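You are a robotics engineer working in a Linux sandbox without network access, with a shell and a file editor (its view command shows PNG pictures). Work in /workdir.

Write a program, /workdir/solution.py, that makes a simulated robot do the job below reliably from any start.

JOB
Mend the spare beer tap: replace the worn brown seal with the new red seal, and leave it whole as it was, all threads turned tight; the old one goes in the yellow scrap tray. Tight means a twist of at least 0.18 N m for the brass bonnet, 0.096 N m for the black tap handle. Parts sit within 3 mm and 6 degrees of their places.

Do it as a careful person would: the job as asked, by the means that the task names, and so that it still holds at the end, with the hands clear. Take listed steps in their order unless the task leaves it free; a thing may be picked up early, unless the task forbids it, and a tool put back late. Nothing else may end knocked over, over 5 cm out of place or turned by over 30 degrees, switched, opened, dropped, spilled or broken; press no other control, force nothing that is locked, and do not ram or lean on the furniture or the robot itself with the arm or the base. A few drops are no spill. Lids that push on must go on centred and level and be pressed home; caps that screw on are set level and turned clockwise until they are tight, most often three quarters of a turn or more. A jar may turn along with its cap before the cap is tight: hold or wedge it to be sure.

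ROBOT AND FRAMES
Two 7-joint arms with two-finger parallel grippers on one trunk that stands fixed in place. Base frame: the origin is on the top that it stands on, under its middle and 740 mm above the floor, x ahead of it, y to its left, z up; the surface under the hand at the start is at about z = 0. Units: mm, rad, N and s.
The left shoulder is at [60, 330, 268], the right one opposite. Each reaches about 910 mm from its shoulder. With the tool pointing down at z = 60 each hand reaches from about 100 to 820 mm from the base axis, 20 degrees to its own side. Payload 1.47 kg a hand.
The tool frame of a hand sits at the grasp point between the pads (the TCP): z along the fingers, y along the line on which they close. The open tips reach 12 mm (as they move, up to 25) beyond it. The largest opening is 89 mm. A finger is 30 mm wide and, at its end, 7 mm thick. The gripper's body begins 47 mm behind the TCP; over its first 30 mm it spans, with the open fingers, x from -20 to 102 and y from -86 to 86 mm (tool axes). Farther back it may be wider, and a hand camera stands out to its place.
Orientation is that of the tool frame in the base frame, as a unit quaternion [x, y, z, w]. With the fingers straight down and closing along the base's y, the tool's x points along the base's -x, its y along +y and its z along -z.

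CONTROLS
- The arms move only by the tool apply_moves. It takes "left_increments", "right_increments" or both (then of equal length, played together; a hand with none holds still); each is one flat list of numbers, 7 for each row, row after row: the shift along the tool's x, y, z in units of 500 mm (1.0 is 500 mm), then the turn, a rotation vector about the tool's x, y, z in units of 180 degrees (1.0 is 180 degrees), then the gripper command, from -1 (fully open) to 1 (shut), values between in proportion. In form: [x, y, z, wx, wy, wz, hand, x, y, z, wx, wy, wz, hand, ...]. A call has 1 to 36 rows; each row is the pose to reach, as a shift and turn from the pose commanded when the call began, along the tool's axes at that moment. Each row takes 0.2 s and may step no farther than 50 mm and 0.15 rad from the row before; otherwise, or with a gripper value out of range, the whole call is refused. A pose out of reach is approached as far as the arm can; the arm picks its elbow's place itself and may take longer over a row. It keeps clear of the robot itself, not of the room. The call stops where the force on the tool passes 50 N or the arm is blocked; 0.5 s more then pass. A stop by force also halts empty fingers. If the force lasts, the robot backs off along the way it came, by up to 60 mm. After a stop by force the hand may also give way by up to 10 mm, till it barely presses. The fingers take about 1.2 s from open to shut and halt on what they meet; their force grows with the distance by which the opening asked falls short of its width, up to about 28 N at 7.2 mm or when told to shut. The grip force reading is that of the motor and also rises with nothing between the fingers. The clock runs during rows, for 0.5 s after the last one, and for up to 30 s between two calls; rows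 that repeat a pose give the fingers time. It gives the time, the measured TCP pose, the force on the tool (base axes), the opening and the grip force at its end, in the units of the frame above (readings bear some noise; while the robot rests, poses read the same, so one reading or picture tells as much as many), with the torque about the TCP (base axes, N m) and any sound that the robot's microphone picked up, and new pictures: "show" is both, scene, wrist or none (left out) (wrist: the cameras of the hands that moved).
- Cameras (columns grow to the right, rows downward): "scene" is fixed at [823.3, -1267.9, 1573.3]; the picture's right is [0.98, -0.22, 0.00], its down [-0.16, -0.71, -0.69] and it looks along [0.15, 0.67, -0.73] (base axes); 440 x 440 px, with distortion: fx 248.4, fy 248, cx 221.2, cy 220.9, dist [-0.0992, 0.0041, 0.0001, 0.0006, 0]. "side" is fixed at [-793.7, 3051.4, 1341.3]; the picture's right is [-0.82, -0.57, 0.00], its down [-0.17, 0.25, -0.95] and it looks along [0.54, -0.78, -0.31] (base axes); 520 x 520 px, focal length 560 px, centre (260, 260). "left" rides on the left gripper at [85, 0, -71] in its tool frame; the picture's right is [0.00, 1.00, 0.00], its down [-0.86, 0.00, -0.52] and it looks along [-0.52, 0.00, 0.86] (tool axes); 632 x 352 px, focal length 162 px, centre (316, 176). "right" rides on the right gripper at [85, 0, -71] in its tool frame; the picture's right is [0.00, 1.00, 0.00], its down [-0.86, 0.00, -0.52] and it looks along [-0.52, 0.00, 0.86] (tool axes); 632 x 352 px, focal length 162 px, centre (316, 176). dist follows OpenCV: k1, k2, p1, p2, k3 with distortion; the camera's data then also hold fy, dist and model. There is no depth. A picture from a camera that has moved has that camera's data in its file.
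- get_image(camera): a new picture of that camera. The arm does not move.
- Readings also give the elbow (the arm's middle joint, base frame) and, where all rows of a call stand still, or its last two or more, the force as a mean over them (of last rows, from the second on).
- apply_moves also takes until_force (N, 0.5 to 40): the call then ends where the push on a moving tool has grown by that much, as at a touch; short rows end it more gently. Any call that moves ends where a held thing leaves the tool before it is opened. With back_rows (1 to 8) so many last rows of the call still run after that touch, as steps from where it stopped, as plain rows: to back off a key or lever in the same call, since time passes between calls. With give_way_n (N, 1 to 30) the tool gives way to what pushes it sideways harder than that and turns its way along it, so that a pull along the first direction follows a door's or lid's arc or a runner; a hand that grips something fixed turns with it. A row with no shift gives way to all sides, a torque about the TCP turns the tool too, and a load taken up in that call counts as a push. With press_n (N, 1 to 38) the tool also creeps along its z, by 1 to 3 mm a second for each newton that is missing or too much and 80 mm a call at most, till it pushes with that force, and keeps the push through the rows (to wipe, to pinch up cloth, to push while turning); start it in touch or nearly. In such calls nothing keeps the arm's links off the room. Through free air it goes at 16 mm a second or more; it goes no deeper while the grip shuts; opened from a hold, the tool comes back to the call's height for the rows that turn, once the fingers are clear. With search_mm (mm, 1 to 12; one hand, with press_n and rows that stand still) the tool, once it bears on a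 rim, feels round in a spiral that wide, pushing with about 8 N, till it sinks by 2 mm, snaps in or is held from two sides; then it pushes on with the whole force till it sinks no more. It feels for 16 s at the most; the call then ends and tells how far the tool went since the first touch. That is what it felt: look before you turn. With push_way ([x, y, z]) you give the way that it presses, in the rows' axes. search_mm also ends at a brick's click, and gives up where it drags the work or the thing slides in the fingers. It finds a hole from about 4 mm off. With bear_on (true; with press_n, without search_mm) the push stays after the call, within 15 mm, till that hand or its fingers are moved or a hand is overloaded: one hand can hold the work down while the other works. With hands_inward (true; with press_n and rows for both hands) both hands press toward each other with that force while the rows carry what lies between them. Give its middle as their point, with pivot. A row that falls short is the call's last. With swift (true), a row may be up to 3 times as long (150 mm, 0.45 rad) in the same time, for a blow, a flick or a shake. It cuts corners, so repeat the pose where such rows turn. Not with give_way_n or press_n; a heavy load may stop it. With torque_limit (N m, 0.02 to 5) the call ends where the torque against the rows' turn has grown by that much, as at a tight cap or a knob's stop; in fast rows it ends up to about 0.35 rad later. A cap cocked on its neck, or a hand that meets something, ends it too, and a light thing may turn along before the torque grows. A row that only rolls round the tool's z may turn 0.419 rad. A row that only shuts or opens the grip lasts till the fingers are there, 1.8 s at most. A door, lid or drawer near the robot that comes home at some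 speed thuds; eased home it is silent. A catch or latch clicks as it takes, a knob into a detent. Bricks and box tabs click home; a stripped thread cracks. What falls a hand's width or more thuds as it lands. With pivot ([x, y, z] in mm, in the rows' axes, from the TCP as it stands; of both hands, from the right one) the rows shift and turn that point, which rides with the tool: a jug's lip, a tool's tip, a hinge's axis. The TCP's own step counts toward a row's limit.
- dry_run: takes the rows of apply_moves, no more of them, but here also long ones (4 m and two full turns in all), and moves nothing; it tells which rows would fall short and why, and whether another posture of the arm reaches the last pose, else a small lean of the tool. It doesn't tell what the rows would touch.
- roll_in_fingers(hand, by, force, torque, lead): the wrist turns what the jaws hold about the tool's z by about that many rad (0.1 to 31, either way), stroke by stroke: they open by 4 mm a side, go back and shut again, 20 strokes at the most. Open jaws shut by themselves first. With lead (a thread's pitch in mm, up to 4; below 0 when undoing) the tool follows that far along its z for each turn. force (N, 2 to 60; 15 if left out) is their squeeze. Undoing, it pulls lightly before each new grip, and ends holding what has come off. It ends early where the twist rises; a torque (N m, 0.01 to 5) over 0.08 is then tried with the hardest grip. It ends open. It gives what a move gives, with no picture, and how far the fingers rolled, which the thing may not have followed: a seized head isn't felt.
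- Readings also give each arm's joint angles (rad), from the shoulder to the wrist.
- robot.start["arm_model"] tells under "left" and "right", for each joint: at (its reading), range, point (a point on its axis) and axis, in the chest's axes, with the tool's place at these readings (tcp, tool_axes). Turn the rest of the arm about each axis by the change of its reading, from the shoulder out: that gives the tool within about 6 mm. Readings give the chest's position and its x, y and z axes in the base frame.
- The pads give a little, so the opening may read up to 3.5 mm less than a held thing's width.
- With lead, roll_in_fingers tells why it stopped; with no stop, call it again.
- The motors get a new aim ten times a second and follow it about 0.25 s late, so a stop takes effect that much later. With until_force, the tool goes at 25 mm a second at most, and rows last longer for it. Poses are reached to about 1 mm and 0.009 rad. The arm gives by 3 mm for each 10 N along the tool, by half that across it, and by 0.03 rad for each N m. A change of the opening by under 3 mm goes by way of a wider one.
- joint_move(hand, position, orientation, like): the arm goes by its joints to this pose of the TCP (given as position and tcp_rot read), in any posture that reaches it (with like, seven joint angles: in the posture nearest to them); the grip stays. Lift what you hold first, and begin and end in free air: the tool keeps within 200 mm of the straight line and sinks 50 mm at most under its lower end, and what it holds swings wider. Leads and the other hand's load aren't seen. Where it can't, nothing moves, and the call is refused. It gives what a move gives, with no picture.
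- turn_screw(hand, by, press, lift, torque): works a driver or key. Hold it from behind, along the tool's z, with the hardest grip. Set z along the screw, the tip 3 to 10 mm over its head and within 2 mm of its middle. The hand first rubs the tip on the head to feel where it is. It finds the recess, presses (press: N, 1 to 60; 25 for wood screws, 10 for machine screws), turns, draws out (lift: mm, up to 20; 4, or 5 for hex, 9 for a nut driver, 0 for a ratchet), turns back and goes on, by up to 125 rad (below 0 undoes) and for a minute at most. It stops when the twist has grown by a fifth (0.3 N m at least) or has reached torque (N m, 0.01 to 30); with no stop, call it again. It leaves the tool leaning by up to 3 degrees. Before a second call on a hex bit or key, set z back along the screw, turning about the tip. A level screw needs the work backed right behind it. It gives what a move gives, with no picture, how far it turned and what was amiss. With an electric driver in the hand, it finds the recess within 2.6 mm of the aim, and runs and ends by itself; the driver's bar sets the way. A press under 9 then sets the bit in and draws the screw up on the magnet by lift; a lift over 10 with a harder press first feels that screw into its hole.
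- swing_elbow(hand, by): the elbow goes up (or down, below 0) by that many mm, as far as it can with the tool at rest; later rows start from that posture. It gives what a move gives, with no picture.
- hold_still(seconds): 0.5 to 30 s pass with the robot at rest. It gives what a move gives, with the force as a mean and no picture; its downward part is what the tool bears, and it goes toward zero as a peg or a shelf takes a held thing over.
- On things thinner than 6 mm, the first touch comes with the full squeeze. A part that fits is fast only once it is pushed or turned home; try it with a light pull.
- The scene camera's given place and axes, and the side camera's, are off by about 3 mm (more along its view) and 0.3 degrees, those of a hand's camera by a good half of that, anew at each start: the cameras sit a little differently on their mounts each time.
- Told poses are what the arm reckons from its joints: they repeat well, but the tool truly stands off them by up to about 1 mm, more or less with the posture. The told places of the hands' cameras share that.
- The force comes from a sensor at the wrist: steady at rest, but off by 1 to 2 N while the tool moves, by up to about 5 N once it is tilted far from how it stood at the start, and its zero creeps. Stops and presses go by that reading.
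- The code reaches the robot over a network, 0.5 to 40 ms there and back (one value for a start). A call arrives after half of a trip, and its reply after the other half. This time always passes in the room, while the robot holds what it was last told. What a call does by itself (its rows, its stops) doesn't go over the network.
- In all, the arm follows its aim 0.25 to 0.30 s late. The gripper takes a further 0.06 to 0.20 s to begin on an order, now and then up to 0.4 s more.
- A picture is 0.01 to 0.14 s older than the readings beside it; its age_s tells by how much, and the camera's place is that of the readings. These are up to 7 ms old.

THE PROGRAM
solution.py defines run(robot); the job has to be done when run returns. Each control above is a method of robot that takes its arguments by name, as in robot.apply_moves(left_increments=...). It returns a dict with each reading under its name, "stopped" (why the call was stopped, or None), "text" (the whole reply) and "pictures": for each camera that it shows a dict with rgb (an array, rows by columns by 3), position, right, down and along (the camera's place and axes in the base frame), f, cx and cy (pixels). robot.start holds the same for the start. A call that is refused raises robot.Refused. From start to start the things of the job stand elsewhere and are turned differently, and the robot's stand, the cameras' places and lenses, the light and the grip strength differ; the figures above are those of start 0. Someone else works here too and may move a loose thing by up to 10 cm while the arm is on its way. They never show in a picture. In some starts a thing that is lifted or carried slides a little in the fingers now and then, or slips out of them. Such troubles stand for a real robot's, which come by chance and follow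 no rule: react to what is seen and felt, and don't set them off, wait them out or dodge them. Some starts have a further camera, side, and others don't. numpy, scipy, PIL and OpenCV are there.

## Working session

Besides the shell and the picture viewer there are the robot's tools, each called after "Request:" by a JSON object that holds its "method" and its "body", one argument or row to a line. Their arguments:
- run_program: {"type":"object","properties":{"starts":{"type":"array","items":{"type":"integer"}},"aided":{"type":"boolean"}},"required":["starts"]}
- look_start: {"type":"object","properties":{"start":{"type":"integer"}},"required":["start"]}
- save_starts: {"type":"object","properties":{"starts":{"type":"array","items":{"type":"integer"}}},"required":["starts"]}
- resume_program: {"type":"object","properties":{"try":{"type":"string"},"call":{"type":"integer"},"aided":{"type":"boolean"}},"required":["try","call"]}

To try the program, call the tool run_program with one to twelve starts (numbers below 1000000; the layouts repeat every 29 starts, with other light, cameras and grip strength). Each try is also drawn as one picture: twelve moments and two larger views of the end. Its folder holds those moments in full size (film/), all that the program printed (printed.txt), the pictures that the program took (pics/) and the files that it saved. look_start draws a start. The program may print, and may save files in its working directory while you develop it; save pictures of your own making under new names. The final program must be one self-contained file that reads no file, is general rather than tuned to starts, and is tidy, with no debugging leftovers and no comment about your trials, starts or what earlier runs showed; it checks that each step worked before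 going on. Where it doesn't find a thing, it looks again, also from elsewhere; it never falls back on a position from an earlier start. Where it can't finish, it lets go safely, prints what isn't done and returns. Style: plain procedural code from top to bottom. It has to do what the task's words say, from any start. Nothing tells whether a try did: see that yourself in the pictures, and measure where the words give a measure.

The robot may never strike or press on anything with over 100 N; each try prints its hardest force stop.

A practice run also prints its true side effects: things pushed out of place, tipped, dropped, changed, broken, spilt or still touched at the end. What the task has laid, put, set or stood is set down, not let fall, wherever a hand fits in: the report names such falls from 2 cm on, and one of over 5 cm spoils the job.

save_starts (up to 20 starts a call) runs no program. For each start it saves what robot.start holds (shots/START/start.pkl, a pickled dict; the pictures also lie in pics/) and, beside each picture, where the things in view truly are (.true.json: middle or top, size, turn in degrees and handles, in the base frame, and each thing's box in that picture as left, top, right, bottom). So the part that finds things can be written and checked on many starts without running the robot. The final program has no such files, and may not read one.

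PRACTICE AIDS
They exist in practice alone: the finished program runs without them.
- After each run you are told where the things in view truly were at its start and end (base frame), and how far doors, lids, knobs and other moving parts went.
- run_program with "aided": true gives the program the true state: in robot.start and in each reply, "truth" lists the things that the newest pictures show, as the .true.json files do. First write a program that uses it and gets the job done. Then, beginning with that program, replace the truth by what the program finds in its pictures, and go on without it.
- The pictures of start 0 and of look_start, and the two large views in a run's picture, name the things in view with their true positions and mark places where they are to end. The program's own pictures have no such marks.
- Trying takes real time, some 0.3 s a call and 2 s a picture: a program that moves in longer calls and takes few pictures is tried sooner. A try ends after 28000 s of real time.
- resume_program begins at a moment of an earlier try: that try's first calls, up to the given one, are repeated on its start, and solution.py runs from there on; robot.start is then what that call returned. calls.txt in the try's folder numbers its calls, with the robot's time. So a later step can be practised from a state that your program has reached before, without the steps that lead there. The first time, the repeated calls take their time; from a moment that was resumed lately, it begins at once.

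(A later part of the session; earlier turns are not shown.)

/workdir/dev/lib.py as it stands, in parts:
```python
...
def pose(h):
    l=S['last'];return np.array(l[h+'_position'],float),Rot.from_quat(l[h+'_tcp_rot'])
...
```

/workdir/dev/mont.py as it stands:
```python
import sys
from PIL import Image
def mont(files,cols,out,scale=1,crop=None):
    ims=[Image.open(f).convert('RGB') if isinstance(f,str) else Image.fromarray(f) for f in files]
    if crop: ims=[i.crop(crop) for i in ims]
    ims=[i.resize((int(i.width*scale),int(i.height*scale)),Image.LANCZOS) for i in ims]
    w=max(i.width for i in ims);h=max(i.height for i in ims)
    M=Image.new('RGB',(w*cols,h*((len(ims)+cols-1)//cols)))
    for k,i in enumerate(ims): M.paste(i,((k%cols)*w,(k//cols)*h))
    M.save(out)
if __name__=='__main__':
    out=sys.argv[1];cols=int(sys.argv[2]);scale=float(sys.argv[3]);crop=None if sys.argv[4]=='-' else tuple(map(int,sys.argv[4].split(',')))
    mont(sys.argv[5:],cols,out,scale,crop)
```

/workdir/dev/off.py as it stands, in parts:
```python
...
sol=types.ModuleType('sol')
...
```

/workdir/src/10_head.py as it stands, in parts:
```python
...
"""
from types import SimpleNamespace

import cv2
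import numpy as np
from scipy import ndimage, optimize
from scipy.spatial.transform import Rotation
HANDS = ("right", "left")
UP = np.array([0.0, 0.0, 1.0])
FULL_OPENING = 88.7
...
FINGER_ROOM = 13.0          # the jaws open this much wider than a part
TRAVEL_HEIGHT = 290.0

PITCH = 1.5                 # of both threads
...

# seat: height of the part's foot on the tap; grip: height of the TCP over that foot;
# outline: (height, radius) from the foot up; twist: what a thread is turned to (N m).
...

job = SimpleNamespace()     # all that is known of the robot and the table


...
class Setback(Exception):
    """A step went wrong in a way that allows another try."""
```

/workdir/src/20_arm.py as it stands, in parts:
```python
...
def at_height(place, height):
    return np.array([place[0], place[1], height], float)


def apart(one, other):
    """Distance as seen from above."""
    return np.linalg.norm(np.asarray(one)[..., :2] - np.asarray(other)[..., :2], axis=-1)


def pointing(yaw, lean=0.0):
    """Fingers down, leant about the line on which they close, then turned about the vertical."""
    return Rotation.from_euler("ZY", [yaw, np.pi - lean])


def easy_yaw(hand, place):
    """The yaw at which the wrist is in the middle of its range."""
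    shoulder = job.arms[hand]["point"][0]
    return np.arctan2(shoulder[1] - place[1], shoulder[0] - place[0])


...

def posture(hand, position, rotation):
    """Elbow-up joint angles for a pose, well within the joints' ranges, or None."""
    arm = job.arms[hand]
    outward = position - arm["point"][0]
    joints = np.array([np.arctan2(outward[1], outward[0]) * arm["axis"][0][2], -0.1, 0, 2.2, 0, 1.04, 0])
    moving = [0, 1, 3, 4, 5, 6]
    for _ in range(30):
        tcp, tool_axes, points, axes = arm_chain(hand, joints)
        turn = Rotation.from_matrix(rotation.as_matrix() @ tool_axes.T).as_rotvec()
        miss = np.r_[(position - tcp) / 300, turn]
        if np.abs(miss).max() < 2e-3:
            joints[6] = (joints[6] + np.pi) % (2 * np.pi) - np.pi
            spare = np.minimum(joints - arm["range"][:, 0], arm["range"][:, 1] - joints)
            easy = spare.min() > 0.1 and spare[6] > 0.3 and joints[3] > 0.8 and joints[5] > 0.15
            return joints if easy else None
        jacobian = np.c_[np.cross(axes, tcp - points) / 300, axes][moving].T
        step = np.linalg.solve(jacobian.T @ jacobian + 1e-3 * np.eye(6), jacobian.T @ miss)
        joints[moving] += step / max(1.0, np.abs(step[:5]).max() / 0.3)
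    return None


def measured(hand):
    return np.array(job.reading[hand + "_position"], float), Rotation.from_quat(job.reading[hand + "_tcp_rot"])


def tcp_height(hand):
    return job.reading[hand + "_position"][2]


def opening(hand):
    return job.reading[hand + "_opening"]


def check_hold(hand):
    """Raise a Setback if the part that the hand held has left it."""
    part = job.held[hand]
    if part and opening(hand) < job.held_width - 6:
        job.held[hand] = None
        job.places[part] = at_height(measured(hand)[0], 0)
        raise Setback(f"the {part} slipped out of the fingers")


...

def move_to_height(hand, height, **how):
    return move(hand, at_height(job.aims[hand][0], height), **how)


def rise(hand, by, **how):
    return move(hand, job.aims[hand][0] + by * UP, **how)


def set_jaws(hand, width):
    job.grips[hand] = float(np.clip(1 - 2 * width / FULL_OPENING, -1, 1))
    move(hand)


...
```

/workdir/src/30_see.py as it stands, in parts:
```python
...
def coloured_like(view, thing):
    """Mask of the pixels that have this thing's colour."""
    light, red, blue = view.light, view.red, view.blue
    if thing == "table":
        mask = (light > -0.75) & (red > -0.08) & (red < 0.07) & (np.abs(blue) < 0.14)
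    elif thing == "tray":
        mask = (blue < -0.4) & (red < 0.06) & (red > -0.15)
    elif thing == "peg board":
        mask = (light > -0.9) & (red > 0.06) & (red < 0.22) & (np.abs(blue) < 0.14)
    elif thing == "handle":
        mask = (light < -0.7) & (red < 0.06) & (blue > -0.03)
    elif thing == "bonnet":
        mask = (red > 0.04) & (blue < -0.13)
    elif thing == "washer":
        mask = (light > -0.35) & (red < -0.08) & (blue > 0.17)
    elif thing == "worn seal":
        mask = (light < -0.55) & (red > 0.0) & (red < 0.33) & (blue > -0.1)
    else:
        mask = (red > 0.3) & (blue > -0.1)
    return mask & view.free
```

```bash
cd /workdir && d=runs/014_start18; grep -E "put_on|screw_on|tighten" $d/trace.txt | grep -E "bonnet|handle" | cut -c1-175 | sed -E 's/put_on\///; s/\[[0-9.-]+, [0-9.-]+, ([0-9.]+)\] e [0-9.-]+/z \1/' | head -120
```

```text
295 492.5 r bonnet:go_over_tap z 290.0 1.6 F [0.7, -0.1, -0.9] Mz 0.02 op 33.5 28.6  
296 494.1 r bonnet:go_over_tap z 201.9 1.6 F [0.7, -0.1, -0.8] Mz 0.02 op 33.5 27.6  
297 PIC r bonnet:look true [330.0, -111.0, 185.0] yaw -29.0 tilt 0 in tool [-0.3 -0.4 16.9]
298 495.6 r bonnet:put_on z 181.4 1.6 F [0.9, -0.1, -0.7] Mz 0.0 op 33.5 27.9  
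299 496.4 r bonnet:lower_onto_stem z 181.5 1.6 F [0.7, -0.2, -0.7] Mz 0.01 op 33.5 27.9  
300 503.4 r bonnet:lower_onto_stem z 135.7 1.6 F [0.3, -0.5, 0.0] Mz 0.02 op 33.5 28.3 TOUCH 
301 504.2 r bonnet:screw_on z 135.7 1.6 F [-0.6, -1.4, 2.6] Mz 0.01 op 33.5 28.0  
302 511.7 r bonnet:screw_on z 134.6 76.4 F [0.8, -2.8, 3.9] Mz 0.03 op 33.5 27.7  
303 512.5 r bonnet:screw_on z 134.6 76.4 F [1.8, -2.4, 1.7] Mz 0.0 op 33.5 27.6  
304 513.6 r bonnet:screw_on/comes_away z 134.6 76.4 F [4.9, -0.2, -5.4] Mz 0.01 op 33.5 28.3  
305 514.4 r bonnet:screw_on/comes_away z 134.6 76.4 F [1.8, -2.3, 1.6] Mz 0.0 op 33.5 28.0  
306 515.5 r bonnet:screw_on/release/set_jaws z 134.5 76.9 F [0.7, -0.3, 0.0] Mz 0.0 op 46.7 0.0  
307 516.2 r bonnet:screw_on z 134.6 76.9 F [0.7, -0.2, 0.0] Mz 0.0 op 46.7 0.0  
308 519.4 r bonnet:screw_on/grip_anew z 134.5 1.9 F [0.6, -0.2, -0.2] Mz -0.01 op 46.7 0.0  
310 528.3 r bonnet:screw_on z 133.2 76.8 F [0.5, -0.1, -0.2] Mz 0.0 op 32.4 28.0  
311 529.4 r bonnet:screw_on/release/set_jaws z 133.1 76.8 F [0.4, -0.3, -0.2] Mz 0.01 op 45.9 0.1  
312 530.2 r bonnet:screw_on z 133.1 76.8 F [0.4, -0.3, -0.4] Mz 0.01 op 45.9 0.1  
313 533.3 r bonnet:screw_on/grip_anew z 133.6 1.8 F [0.6, -0.1, -0.3] Mz 0.01 op 45.9 0.1  
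315 542.2 r bonnet:screw_on z 132.4 76.6 F [0.4, -0.2, -0.3] Mz -0.01 op 33.5 28.6  
316 543.4 r bonnet:screw_on/release/set_jaws z 132.4 76.6 F [0.7, -0.2, -0.2] Mz 0.01 op 46.7 0.0  
317 544.1 r bonnet:screw_on z 132.4 76.6 F [0.7, -0.4, -0.3] Mz 0.01 op 46.7 0.1  
318 547.2 r bonnet:screw_on/grip_anew z 132.4 1.9 F [0.6, -0.3, -0.4] Mz 0.0 op 46.7 0.1  
320 555.0 r bonnet:screw_on z 131.4 133.6 F [0.5, -0.3, -0.1] Mz -0.09 op 32.4 28.0 TORQUE 
321 556.1 r bonnet:screw_on/release/set_jaws z 131.4 133.7 F [0.5, -0.1, -0.1] Mz 0.0 op 45.9 0.0  
322 557.9 r bonnet:screw_on/lower_round/withdraw z 290.1 133.7 F [0.6, -0.2, -0.1] Mz 0.01 op 45.9 0.1  
323 558.6 r bonnet:screw_on/lower_round/set_jaws z 290.2 133.7 F [0.6, -0.1, -0.3] Mz 0.01 op 45.9 0.0  
325 562.7 r bonnet:screw_on/lower_round/go_over_tap z 178.3 -140.8 F [0.7, -0.1, 0.0] Mz 0.0 op 45.9 0.1  
326 PIC r bonnet:screw_on/lower_round/look true [330.0, -110.0, 114.0] yaw -32.0 tilt 0 in tool [ 0.5 -0.3 64.3]
327 565.9 r bonnet:screw_on/lower_round z 130.6 -140.8 F [0.7, -0.1, -0.2] Mz 0.02 op 45.9 0.1  
328 567.3 r bonnet:tighten/shut_on/set_jaws z 130.7 -140.8 F [0.2, 0.3, 0.2] Mz -0.01 op 32.7 27.5  
329 568.0 r bonnet:screw_on/tighten z 130.7 -142.8 F [0.8, -0.2, 0.0] Mz 0.2 op 32.7 28.1  
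330 568.8 r bonnet:screw_on/tighten z 130.6 -145.2 F [0.9, -0.7, 0.0] Mz 0.03 op 32.7 27.8  
331 569.5 r bonnet:screw_on/tighten z 130.6 -147.1 F [0.9, -0.7, 0.0] Mz 0.26 op 32.7 28.1  
332 570.3 r bonnet:screw_on/tighten z 130.6 -148.0 F [0.8, -0.7, -0.1] Mz 0.29 op 32.7 27.9  
333 571.0 r bonnet:screw_on/tighten z 130.6 -148.8 F [0.7, -0.7, -0.1] Mz 0.38 op 32.7 27.7  
334 571.8 r bonnet:screw_on/tighten z 130.6 -149.5 F [1.0, -0.6, -0.1] Mz 0.21 op 32.7 28.1  
335 572.5 r bonnet:screw_on/tighten z 130.6 -151.8 F [0.9, -0.4, -0.3] Mz 0.48 op 32.7 28.0  
336 PIC r bonnet:screw_on/tighten/look true [330.0, -110.0, 114.0] yaw -43.0 tilt 0 in tool [ 0.3  0.  16.6]
337 573.5 r bonnet:screw_on/tighten z 130.6 -152.0 F [0.6, -0.2, 0.0] Mz 0.21 op 32.7 28.3  
338 574.6 r bonnet:screw_on/tighten z 130.6 -152.1 F [0.6, -0.8, 0.0] Mz 0.09 op 32.7 27.9  
339 575.6 r bonnet:screw_on/tighten z 130.6 -152.1 F [0.8, -0.5, -0.1] Mz 0.05 op 32.7 28.2  
340 576.7 r bonnet:tighten/release/set_jaws z 130.6 -152.6 F [0.7, -0.3, -0.2] Mz 0.0 op 45.9 0.1  
341 578.1 r bonnet:put_on z 175.8 -152.6 F [0.7, -0.3, -0.5] Mz 0.0 op 45.9 0.0  
342 PIC r bonnet:look true [330.0, -110.0, 114.0] yaw -43.0 tilt 0 in tool [ 0.8  0.1 61.8]
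359 602.0 r handle:go_over_tap z 290.2 1.5 F [0.8, -0.3, -1.0] Mz 0.01 op 26.7 27.8  
360 603.1 r handle:go_over_tap z 249.9 1.5 F [0.6, -0.2, -0.9] Mz 0.0 op 26.7 28.0  
361 PIC r handle:look true [330.0, -110.0, 220.0] yaw -30.0 tilt 0 in tool [-0.7  0.3 29.9]
362 604.7 r handle:put_on z 229.6 1.5 F [0.6, -0.1, -0.7] Mz 0.0 op 26.7 28.1  
363 605.5 r handle:lower_onto_stem z 230.0 1.5 F [0.6, -0.3, -0.8] Mz 0.0 op 26.7 28.0  
364 607.8 r handle:lower_onto_stem z 219.6 1.5 F [0.2, -0.4, -0.2] Mz -0.01 op 26.7 27.9 TOUCH 
365 608.5 r handle:screw_on z 219.6 1.5 F [-2.9, -1.2, 2.7] Mz -0.03 op 26.7 28.2  
366 618.4 r handle:screw_on z 218.8 76.4 F [-0.1, -2.8, 3.7] Mz 0.02 op 26.7 27.8  
367 619.2 r handle:screw_on z 218.8 76.4 F [0.9, -2.9, 1.4] Mz -0.01 op 26.7 27.2  
368 620.3 r handle:screw_on/comes_away z 218.8 76.4 F [3.4, -1.2, -4.9] Mz -0.02 op 26.7 28.2  
369 621.1 r handle:screw_on/comes_away z 218.8 76.5 F [1.2, -3.2, 1.0] Mz -0.02 op 26.7 28.1  
370 622.2 r handle:screw_on/release/set_jaws z 218.9 76.4 F [0.6, 0.1, -0.5] Mz 0.0 op 40.5 0.1  
371 623.0 r handle:screw_on z 218.9 76.4 F [0.6, 0.0, -0.4] Mz 0.01 op 40.5 0.0  
372 626.1 r handle:screw_on/grip_anew z 218.6 1.8 F [0.5, 0.0, -0.4] Mz 0.0 op 40.5 0.0  
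374 635.0 r handle:screw_on z 217.6 76.8 F [0.4, 0.1, -0.2] Mz -0.02 op 26.5 27.5  
375 636.1 r handle:screw_on/release/set_jaws z 217.6 76.8 F [0.6, 0.0, -0.2] Mz 0.0 op 39.2 0.1  
376 636.9 r handle:screw_on z 217.6 76.8 F [0.4, -0.2, -0.2] Mz 0.0 op 39.2 0.1  
377 640.0 r handle:screw_on/grip_anew z 217.1 2.1 F [0.4, 0.0, -0.4] Mz 0.0 op 39.2 0.1  
379 649.7 r handle:screw_on z 215.9 76.6 F [0.3, 0.1, -0.1] Mz -0.02 op 26.5 28.0  
380 650.9 r handle:screw_on/release/set_jaws z 215.9 76.7 F [0.6, -0.1, -0.2] Mz 0.0 op 39.2 0.1  
381 651.6 r handle:screw_on z 215.9 76.7 F [0.5, -0.1, -0.1] Mz -0.01 op 39.2 0.1  
382 654.8 r handle:screw_on/grip_anew z 216.0 1.8 F [0.5, 0.0, -0.2] Mz 0.0 op 39.2 0.1  
384 662.6 r handle:screw_on z 215.5 153.2 F [0.5, -0.3, 0.0] Mz -0.09 op 26.7 28.1 TORQUE 
385 663.8 r handle:screw_on/release/set_jaws z 215.5 153.2 F [0.6, -0.1, -0.3] Mz 0.01 op 40.5 0.1  
386 664.9 r handle:screw_on/lower_round/withdraw z 290.0 153.1 F [0.8, -0.2, -0.3] Mz -0.02 op 40.5 0.1  
387 665.7 r handle:screw_on/lower_round/set_jaws z 289.8 153.2 F [0.6, -0.2, -0.3] Mz -0.02 op 40.5 0.0  
389 668.5 r handle:screw_on/lower_round/go_over_tap z 284.5 -140.8 F [0.6, -0.3, 0.0] Mz 0.01 op 40.5 0.1  
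390 PIC r handle:screw_on/lower_round/look true [330.0, -110.0, 186.0] yaw -13.0 tilt 0 in tool [ 0.2  0.2 98.5]
391 672.7 r handle:screw_on/lower_round z 216.0 -140.8 F [0.3, -0.2, -0.2] Mz 0.0 op 40.5 0.1  
392 674.1 r handle:tighten/shut_on/set_jaws z 216.1 -140.8 F [1.3, -1.4, 0.2] Mz 0.0 op 26.7 27.4  
393 674.8 r handle:screw_on/tighten z 216.1 -142.9 F [1.0, -0.9, 0.2] Mz 0.11 op 26.7 27.5  
394 675.6 r handle:screw_on/tighten z 216.1 -145.1 F [0.7, -0.4, 0.1] Mz 0.12 op 26.7 28.2  
395 676.3 r handle:screw_on/tighten z 216.1 -145.9 F [0.7, -0.2, 0.0] Mz 0.13 op 26.7 28.2  
396 677.1 r handle:screw_on/tighten z 216.1 -146.9 F [0.7, 0.0, 0.0] Mz 0.14 op 26.7 27.5  
397 677.8 r handle:screw_on/tighten z 216.1 -147.7 F [0.6, -0.1, -0.2] Mz 0.14 op 26.7 27.6  
398 678.6 r handle:screw_on/tighten z 216.1 -148.4 F [1.1, -0.3, 0.1] Mz 0.15 op 26.7 28.0  
399 679.3 r handle:screw_on/tighten z 216.1 -149.5 F [0.8, -0.5, 0.1] Mz 0.16 op 26.7 27.8  
400 680.0 r handle:screw_on/tighten z 216.1 -150.2 F [1.0, -0.4, -0.1] Mz 0.16 op 26.7 27.6  
401 680.8 r handle:screw_on/tighten z 216.1 -151.2 F [0.6, -0.4, -0.1] Mz 0.17 op 26.7 27.8  
402 681.5 r handle:screw_on/tighten z 216.1 -151.9 F [0.8, -0.3, -0.1] Mz 0.16 op 26.7 28.4  
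403 682.3 r handle:screw_on/tighten z 216.1 -152.8 F [0.7, -0.3, 0.1] Mz 0.17 op 26.7 27.7  
404 683.0 r handle:screw_on/tighten z 216.1 -153.5 F [0.7, -0.2, 0.0] Mz 0.17 op 26.7 27.5  
405 683.8 r handle:screw_on/tighten z 216.1 -154.7 F [0.6, -0.2, -0.1] Mz 0.17 op 26.7 28.4  
406 684.5 r handle:screw_on/tighten z 216.1 -155.4 F [0.6, 0.0, -0.1] Mz 0.16 op 26.7 28.1  
407 685.3 r handle:screw_on/tighten z 216.1 -156.1 F [0.8, -0.2, 0.0] Mz 0.16 op 26.7 27.9  
408 686.0 r handle:screw_on/tighten z 216.1 -157.2 F [0.6, 0.0, -0.2] Mz 0.16 op 26.7 27.7  
409 686.8 r handle:screw_on/tighten z 216.1 -157.9 F [0.8, -0.3, 0.2] Mz 0.18 op 26.7 28.4  
410 687.5 r handle:screw_on/tighten z 216.1 -158.6 F [0.7, -0.2, -0.2] Mz 0.22 op 26.7 27.8  
411 PIC r handle:screw_on/tighten/look true [330.0, -110.0, 186.0] yaw -30.0 tilt 0 in tool [-0.1 -0.2 30.1]
412 688.6 r handle:screw_on/tighten z 216.1 -158.6 F [0.9, -0.4, 0.0] Mz 0.25 op 26.7 28.1  
413 689.6 r handle:screw_on/tighten z 216.1 -158.7 F [0.6, -0.5, 0.0] Mz 0.27 op 26.7 27.6  
414 690.6 r handle:screw_on/tighten z 216.1 -158.7 F [0.9, -0.4, 0.0] Mz 0.24 op 26.7 27.6  
415 691.7 r handle:tighten/release/set_jaws z 216.0 -159.3 F [0.5, -0.2, -0.1] Mz -0.01 op 39.2 0.2  
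416 693.1 r handle:put_on z 261.5 -159.3 F [0.7, -0.1, -0.4] Mz -0.01 op 39.2 0.0  
417 PIC r handle:look true [330.0, -110.0, 186.0] yaw -30.0 tilt 0 in tool [ 0.4  0.1 75.5]
```

```bash
cd /workdir && cp -r src src_aided_backup && python3 - <<'E'
import re
def sub(f,a,b,n=1):
    s=open(f).read(); assert s.count(a)>=1,(f,a); open(f,'w').write(s.replace(a,b) if n==0 else s.replace(a,b,n))
def cut(f,a,b,new):
    s=open(f).read(); i=s.index(a); j=s.index(b,i) if b else len(s); open(f,'w').write(s[:i]+new+s[j:])
f='src/10_head.py'
sub(f,"from types import SimpleNamespace\n","from collections import namedtuple\nfrom itertools import islice\nfrom types import SimpleNamespace\n")
sub(f,"from scipy import ndimage, optimize","from scipy import ndimage")
sub(f,"TRAVEL_HEIGHT = 290.0\n","""TIP_CLEARANCE = 1.6         # of the finger tips over the table
TRAVEL_HEIGHT = 290.0
LEANS = (0.0, 0.35, -0.35, 0.6, -0.6, -0.8, -0.98, -1.2)    # below 0, the hand's camera is uppermost
LONGEST_SLIDE = 7.0         # of a part that the fingers still hold
""")
cut(f,"# seat: height","CELL =",'''# grip: height of the TCP over the part's foot; waist: where along it a toppled part is gripped;
# seat: height of its foot on the tap; perches: heights at which it may rest loosely on the stem;
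# twist: what makes its thread tight (N m); outline: (height, radius) from the foot up.
RING = dict(width=22.0, height=8.0, bore=5.4, grip=26.6, waist=4.0, outline=[(0, 11.2), (8, 11.2)])
PARTS = {
    "handle": dict(width=26.7, height=96.0, bore=0.0, grip=78.0, waist=66.0,
                   seat=138.0, perches=[142.5], twist=0.096,
                   outline=[(15, 8.5), (28, 8.5), (57, 12.3), (74, 13.2), (86, 12.6), (93.4, 10.5)]),
    "bonnet": dict(width=33.0, height=27.0, bore=6.0, grip=30.0, waist=14.0,
                   seat=100.8, perches=[123.0, 105.5], twist=0.18,
                   outline=[(0, 16.3), (20.4, 16.6), (27.5, 13.4)]),
    "washer": dict(RING, seat=116.0, perches=[138.0, 127.0, 116.0]),
    "worn seal": dict(RING, seat=108.0, perches=[138.0, 123.0, 108.0]),
    "new seal": dict(RING, seat=108.0, perches=[138.0, 123.0, 108.0]),
}

''')
sub(f,"job = SimpleNamespace()     # all that is known of the robot and the table\n",
'''Pose = namedtuple("Pose", "foot upward")    # of a part: the middle of its underside, and its axis

job = SimpleNamespace()     # all that is known of the robot and the table
''')

f='src/20_arm.py'
sub(f,'''def pointing(yaw''','''def wrapped(angle):
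    return (angle + np.pi) % (2 * np.pi) - np.pi


def pointing(yaw''')
sub(f,"joints[6] = (joints[6] + np.pi) % (2 * np.pi) - np.pi","joints[6] = wrapped(joints[6])")
sub(f,'''def easy_yaw(hand, place):
    """The yaw at which the wrist is in the middle of its range."""
    shoulder = job.arms[hand]["point"][0]
    return np.arctan2(shoulder[1] - place[1], shoulder[0] - place[0])
''','''def heading(direction):
    return np.arctan2(direction[1], direction[0])


def other(hand):
    return HANDS[1 - HANDS.index(hand)]


def shoulder(hand):
    return job.arms[hand]["point"][0]


def easy_yaw(hand, place):
    """The yaw at which the wrist is in the middle of its range."""
    return heading(shoulder(hand)[:2] - place[:2])
''')
sub(f,'''def apart(one, other):''','''def apart(one, another):''')
sub(f,'''np.asarray(other)[''','''np.asarray(another)[''')
sub(f,'''    outward = position - arm["point"][0]
    joints = np.array([np.arctan2(outward[1], outward[0]) * arm''','''    joints = np.array([heading(position - shoulder(hand)) * arm''')
cut(f,"def check_hold(hand):","def move_to_height",'''def check_outcome(trouble):
    """Raise a Setback if the carried part has left the fingers, or the last move met with this trouble."""
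    if trouble:
        job.reading = job.robot.hold_still(seconds=1.0)
    load = job.load
    if load and opening(load.hand) < load.width - 6:
        job.load = None
        job.places[load.part] = Pose(at_height(measured(load.hand)[0], 0), UP)
        job.missing.add(load.part)
        job.dropped.add(load.part)
        raise Setback(f"the {load.part} slipped out of the fingers")
    if trouble:
        raise Setback(trouble)


def rolled_since(rotation, hand):
    """How far the hand has rolled clockwise from this orientation."""
    return ((rotation.inv() * measured(hand)[1]).as_rotvec()[2] + 0.5) % (2 * np.pi) - 0.5


def move(hand, position=None, roll=0.0, pace=40.0, roll_pace=0.145, rest=0, **options):
    """Go straight to a position while rolling about the tool's z, by so much a row.

    Returns whether a limit among the options (until_force, torque_limit) ended the move.
    """
    start, rotation = job.aims[hand]
    way = np.zeros(3) if position is None else position - start
    steps = int(np.clip(np.ceil(max(np.linalg.norm(way) / pace, abs(roll) / roll_pace)), 1, 36 - rest))
    whole = np.r_[rotation.inv().apply(way) / 500, 0, 0, roll / np.pi]
    shares = np.minimum(np.arange(1, steps + rest + 1) / steps, 1)
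    rows = np.c_[np.outer(shares, whole), np.full(len(shares), job.grips[hand])]
    job.reading = job.robot.apply_moves(**{hand + "_increments": rows.ravel().tolist()}, **options)

    stop = job.reading["stopped"] or ""
    touched, twisted = "as much as was asked" in stop, "torque grew" in stop
    trouble = "" if touched or twisted else stop
    if "out of reach" in job.reading["text"]:
        trouble = f"the {hand} hand could not reach"
    if touched:
        way = way * ((measured(hand)[0] - start) @ way) / max(way @ way, 1e-9)
    if twisted:
        way, roll = way * rolled_since(rotation, hand) / roll, rolled_since(rotation, hand)
    turned = rotation * Rotation.from_rotvec(roll * UP)
    pivot = options.get("pivot", np.zeros(3))
    job.aims[hand] = measured(hand) if trouble else (start + way + rotation.apply(pivot) - turned.apply(pivot), turned)
    check_outcome(trouble)
    return touched or twisted


''')
cut(f,"def set_jaws",None,'''def lower_load(height):
    """Lower the carrying hand till its load rests on something. Returns how far over this height that is."""
    hand, over = job.load.hand, np.inf
    while move_to_height(hand, height - 8, pace=1.3, until_force=3):
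        before, over = over, tcp_height(hand) - height
        if over < 1.5 or before - over < 0.7:
            break
        rise(hand, 1.5)
    return tcp_height(hand) - height


def set_jaws(hand, width):
    job.grips[hand] = float(np.clip(1 - 2 * width / FULL_OPENING, -1, 1))
    move(hand)
    if opening(hand) < width - 2:
        move(hand, rest=2)


def shut_on(hand, part):
    """Shut the jaws and tell whether they met something as wide as this part."""
    width = PARTS[part]["width"]
    set_jaws(hand, 0)
    if opening(hand) > width + 2:
        move(hand, rest=2)
    return width - 3.5 < opening(hand) < width + 2


def hold(hand, part, pose):
    """Note that the hand has gripped a part at this pose, and how the part lies in the tool frame."""
    position, rotation = job.aims[hand]
    job.load = SimpleNamespace(hand=hand, part=part, width=opening(hand),
                               foot=rotation.inv().apply(pose.foot - position), upward=rotation.inv().apply(pose.upward))
    job.places.pop(part, None)
    job.missing.discard(part)


def release(hand):
    job.load = None
    if job.grips[hand] == 1:
        set_jaws(hand, opening(hand) + FINGER_ROOM)


def withdraw(hand):
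    """Back out the way the hand came, then go up to the height for travelling."""
    if hand in job.ways_out:
        move(hand, job.ways_out.pop(hand), pace=20)
    if job.aims[hand][0][2] < TRAVEL_HEIGHT - 5:
        move_to_height(hand, TRAVEL_HEIGHT, pace=30)


def swing_to(hand, position, rotation):
    """Go by the joints to a pose high over the table. Returns whether the arm could."""
    joints = posture(hand, position, rotation)
    if joints is None:
        return False
    withdraw(hand)
    try:
        job.reading = job.robot.joint_move(hand=hand, position=position.tolist(),
                                           orientation=rotation.as_quat().tolist(), like=joints.tolist())
    except job.robot.Refused:
        return False
    job.aims[hand] = measured(hand) if job.reading["stopped"] else (position, rotation)
    check_outcome(job.reading["stopped"])
    return True


def stand_aside(hand):
    """Take a hand out of the other one's way, to its own side."""
    for reach in (420, 320):
        place = at_height(shoulder(hand) + [100, np.sign(shoulder(hand)[1]) * reach, 0], 400)
        if hand not in job.aside and swing_to(hand, place, pointing(easy_yaw(hand, place))):
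            job.aside.add(hand)


def lead_in(position, rotation):
    """The point from which the hand goes along its fingers to a low position."""
    return position - 90 * rotation.apply(UP)


def travel(hand, place, rotation):
    """Go over the table to above a place. Returns whether the arm could."""
    stand_aside(other(hand))
    job.aside.discard(hand)
    return swing_to(hand, at_height(place, max(place[2], TRAVEL_HEIGHT)), rotation)


def in_reach(hand, waypoints):
    start, rotation = job.aims[hand]
    rows = [np.r_[rotation.inv().apply(point - start) / 500, 0, 0, 0, job.grips[hand]] for point in waypoints]
    return "every row is in reach" in job.robot.dry_run(**{hand + "_increments": np.ravel(rows).tolist()})["text"]


def approach(hand, position, rotation, short):
    """Come to so far short of a pose on the table, minding a touch. Returns whether the way was free."""
    entry = lead_in(position, rotation)
    if not (travel(hand, entry, rotation) and in_reach(hand, [entry, position, entry, job.aims[hand][0]])):
        return False
    move_to_height(hand, max(entry[2], 150), pace=30)
    if move(hand, entry, pace=5, until_force=4):
        return False
    job.ways_out[hand] = entry
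    return not move(hand, position - short * rotation.apply(UP), pace=5, rest=1, until_force=4)


''')

f='src/30_see.py'
sub(f,'''mask = (red > 0.04) & (blue < -0.13)''','''mask = (blue < -0.16) & (red > -0.15 * blue - 0.03) & (red < 0.45)''')
sub(f,'''mask = (light < -0.7) & (red < 0.06) & (blue > -0.03)''','''mask = (light < -0.7) & (red < 0.09) & (blue > -0.14)''')
sub(f,'''mask = (light > -0.35) & (red < -0.08) & (blue > 0.17)''','''mask = (light > -0.9) & (blue - red > 0.24) & (red < -0.04)''')
sub(f,'''mask = (light < -0.55) & (red > 0.0) & (red < 0.33) & (blue > -0.1)''','''mask = (light < -0.55) & (red > -0.05) & (red < 0.33) & (blue > -0.3)''')
E
cd dev; python3 - <<'E'
from off import *
st=start(0)
for hand in ['right']:
  sh=sol.shoulder(hand)
  for lean in (0.6,0.35,-0.6,-0.8,-0.98,-1.22):
    print('lean',lean)
    for r in (250,330,410,490,570):
        p=sol.at_height(sh+np.array([0.7,0.7,0])*r/0.99,25);row=''
        for t in range(-165,181,15):
            R=sol.pointing(sol.easy_yaw(hand,p)+np.radians(t),lean);e=sol.lead_in(p,R)
            row+='#' if all(sol.posture(hand,q,R) is not None for q in (p,e,sol.at_height(e,290))) else '.'
        print('  ',r,row)
print(job.arms['right']['range'])
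E
```

```text
lean 0.6
   250 ...#################....
   330 ..###################...
   410 .#####################..
   490 .########.....########..
   570 .######.........######..
lean 0.35
   250 ....###############.....
   330 ..###################...
   410 .#####################..
   490 .#####################..
   570 ########.......########.
lean -0.6
   250 ....####.......####.....
   330 ...######.....######....
   410 ...#######...#######....
   490 ..########...########...
   570 ....######...######.....
lean -0.8
   250 ........................
   330 .....###.......###......
   410 ...######.....######....
   490 ...#######...#######....
   570 .....######.######......
lean -0.98
   250 ........................
   330 ........................
   410 ...####.........####....
   490 ....#####.....#####.....
   570 .....#####...#####......
lean -1.22
   250 ........................
   330 ........................
   410 ........................
   490 ....###.........###.....
   570 .....###.......###......
[[-3.05  3.05]
 [-2.02  2.06]
 [-3.05  3.05]
 [-0.05  3.16]
 [-3.05  3.05]
 [-1.66  3.11]
 [-3.05  3.05]]
```

```bash
cd /workdir/dev; cat > /tmp/ik.py <<'E'
from off import *
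import inspect
st=start(0)
src=open('/workdir/src/20_arm.py').read();i=src.index('def posture');j=src.index('def measured')
exec(src[i:j].replace('def posture','def raw').replace('return joints if easy else None','return joints'),sol.__dict__)
hand='right';sh=sol.shoulder(hand)
for lean in (-0.98,):
  for r in (330,490):
    p=sol.at_height(sh+np.array([0.7,0.7,0])*r/0.99,25)
    for t in (0,15,30,60,90,120):
        R=sol.pointing(sol.easy_yaw(hand,p)+np.radians(t),lean);e=sol.lead_in(p,R)
        print(lean,r,t,*[sol.raw(hand,q,R) for q in (p,sol.at_height(e,290))])
E
python3 - <<'E'
exec(open('/tmp/ik.py').read())
E
```

```text
-0.98 330 0 [ 0.78  0.94  0.    2.98 -0.   -1.76 -0.  ] [ 0.78 -2.12  0.    3.29  0.    0.99 -0.  ]
-0.98 330 15 [ 0.41  0.88  0.    2.98 -0.52 -1.59 -0.4 ] [ 0.15 -1.78  0.    3.18  0.8   1.15 -1.01]
-0.98 330 30 [ 0.41  0.09  0.    2.93  2.17  0.91 -3.02] [-0.16 -1.24  0.    2.98  1.    1.39 -1.65]
-0.98 330 60 [ 0.26  0.23  0.    2.7   1.43  0.99 -2.88] [-0.13 -0.52  0.    2.56  0.88  1.6  -2.17]
-0.98 330 90 [ 0.29  0.39  0.    2.41  0.92  1.17 -2.82] [ 0.06 -0.06  0.    2.12  0.69  1.81 -2.4 ]
-0.98 330 120 [ 0.41  0.54  0.    2.12  0.56  1.37 -2.85] [ 0.28  0.27  0.    1.68  0.5   2.04 -2.58]
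-0.98 490 0 [ 0.78  0.73  0.    2.61 -0.   -1.18  0.  ] [ 0.79 -0.67  0.    2.96  0.   -0.12 -0.  ]
-0.98 490 15 [ 0.7   0.35  0.    2.48  2.67  0.69 -2.97] [ 0.78 -0.66  0.    2.78  1.31  0.23 -1.45]
-0.98 490 30 [ 0.6   0.38  0.    2.43  2.23  0.75 -2.83] [ 0.46 -0.54  0.    2.65  1.26  0.71 -1.73]
-0.98 490 60 [ 0.46  0.5   0.    2.23  1.48  0.96 -2.64] [ 0.22 -0.1   0.    2.21  1.03  1.31 -2.05]
-0.98 490 90 [ 0.42  0.69  0.    1.87  0.95  1.26 -2.57] [ 0.25  0.36  0.    1.6   0.81  1.75 -2.2 ]
-0.98 490 120 [ 0.49  0.93  0.    1.41  0.6   1.62 -2.63] [ 0.37  1.02  0.    0.52  0.74  2.33 -2.2 ]
```

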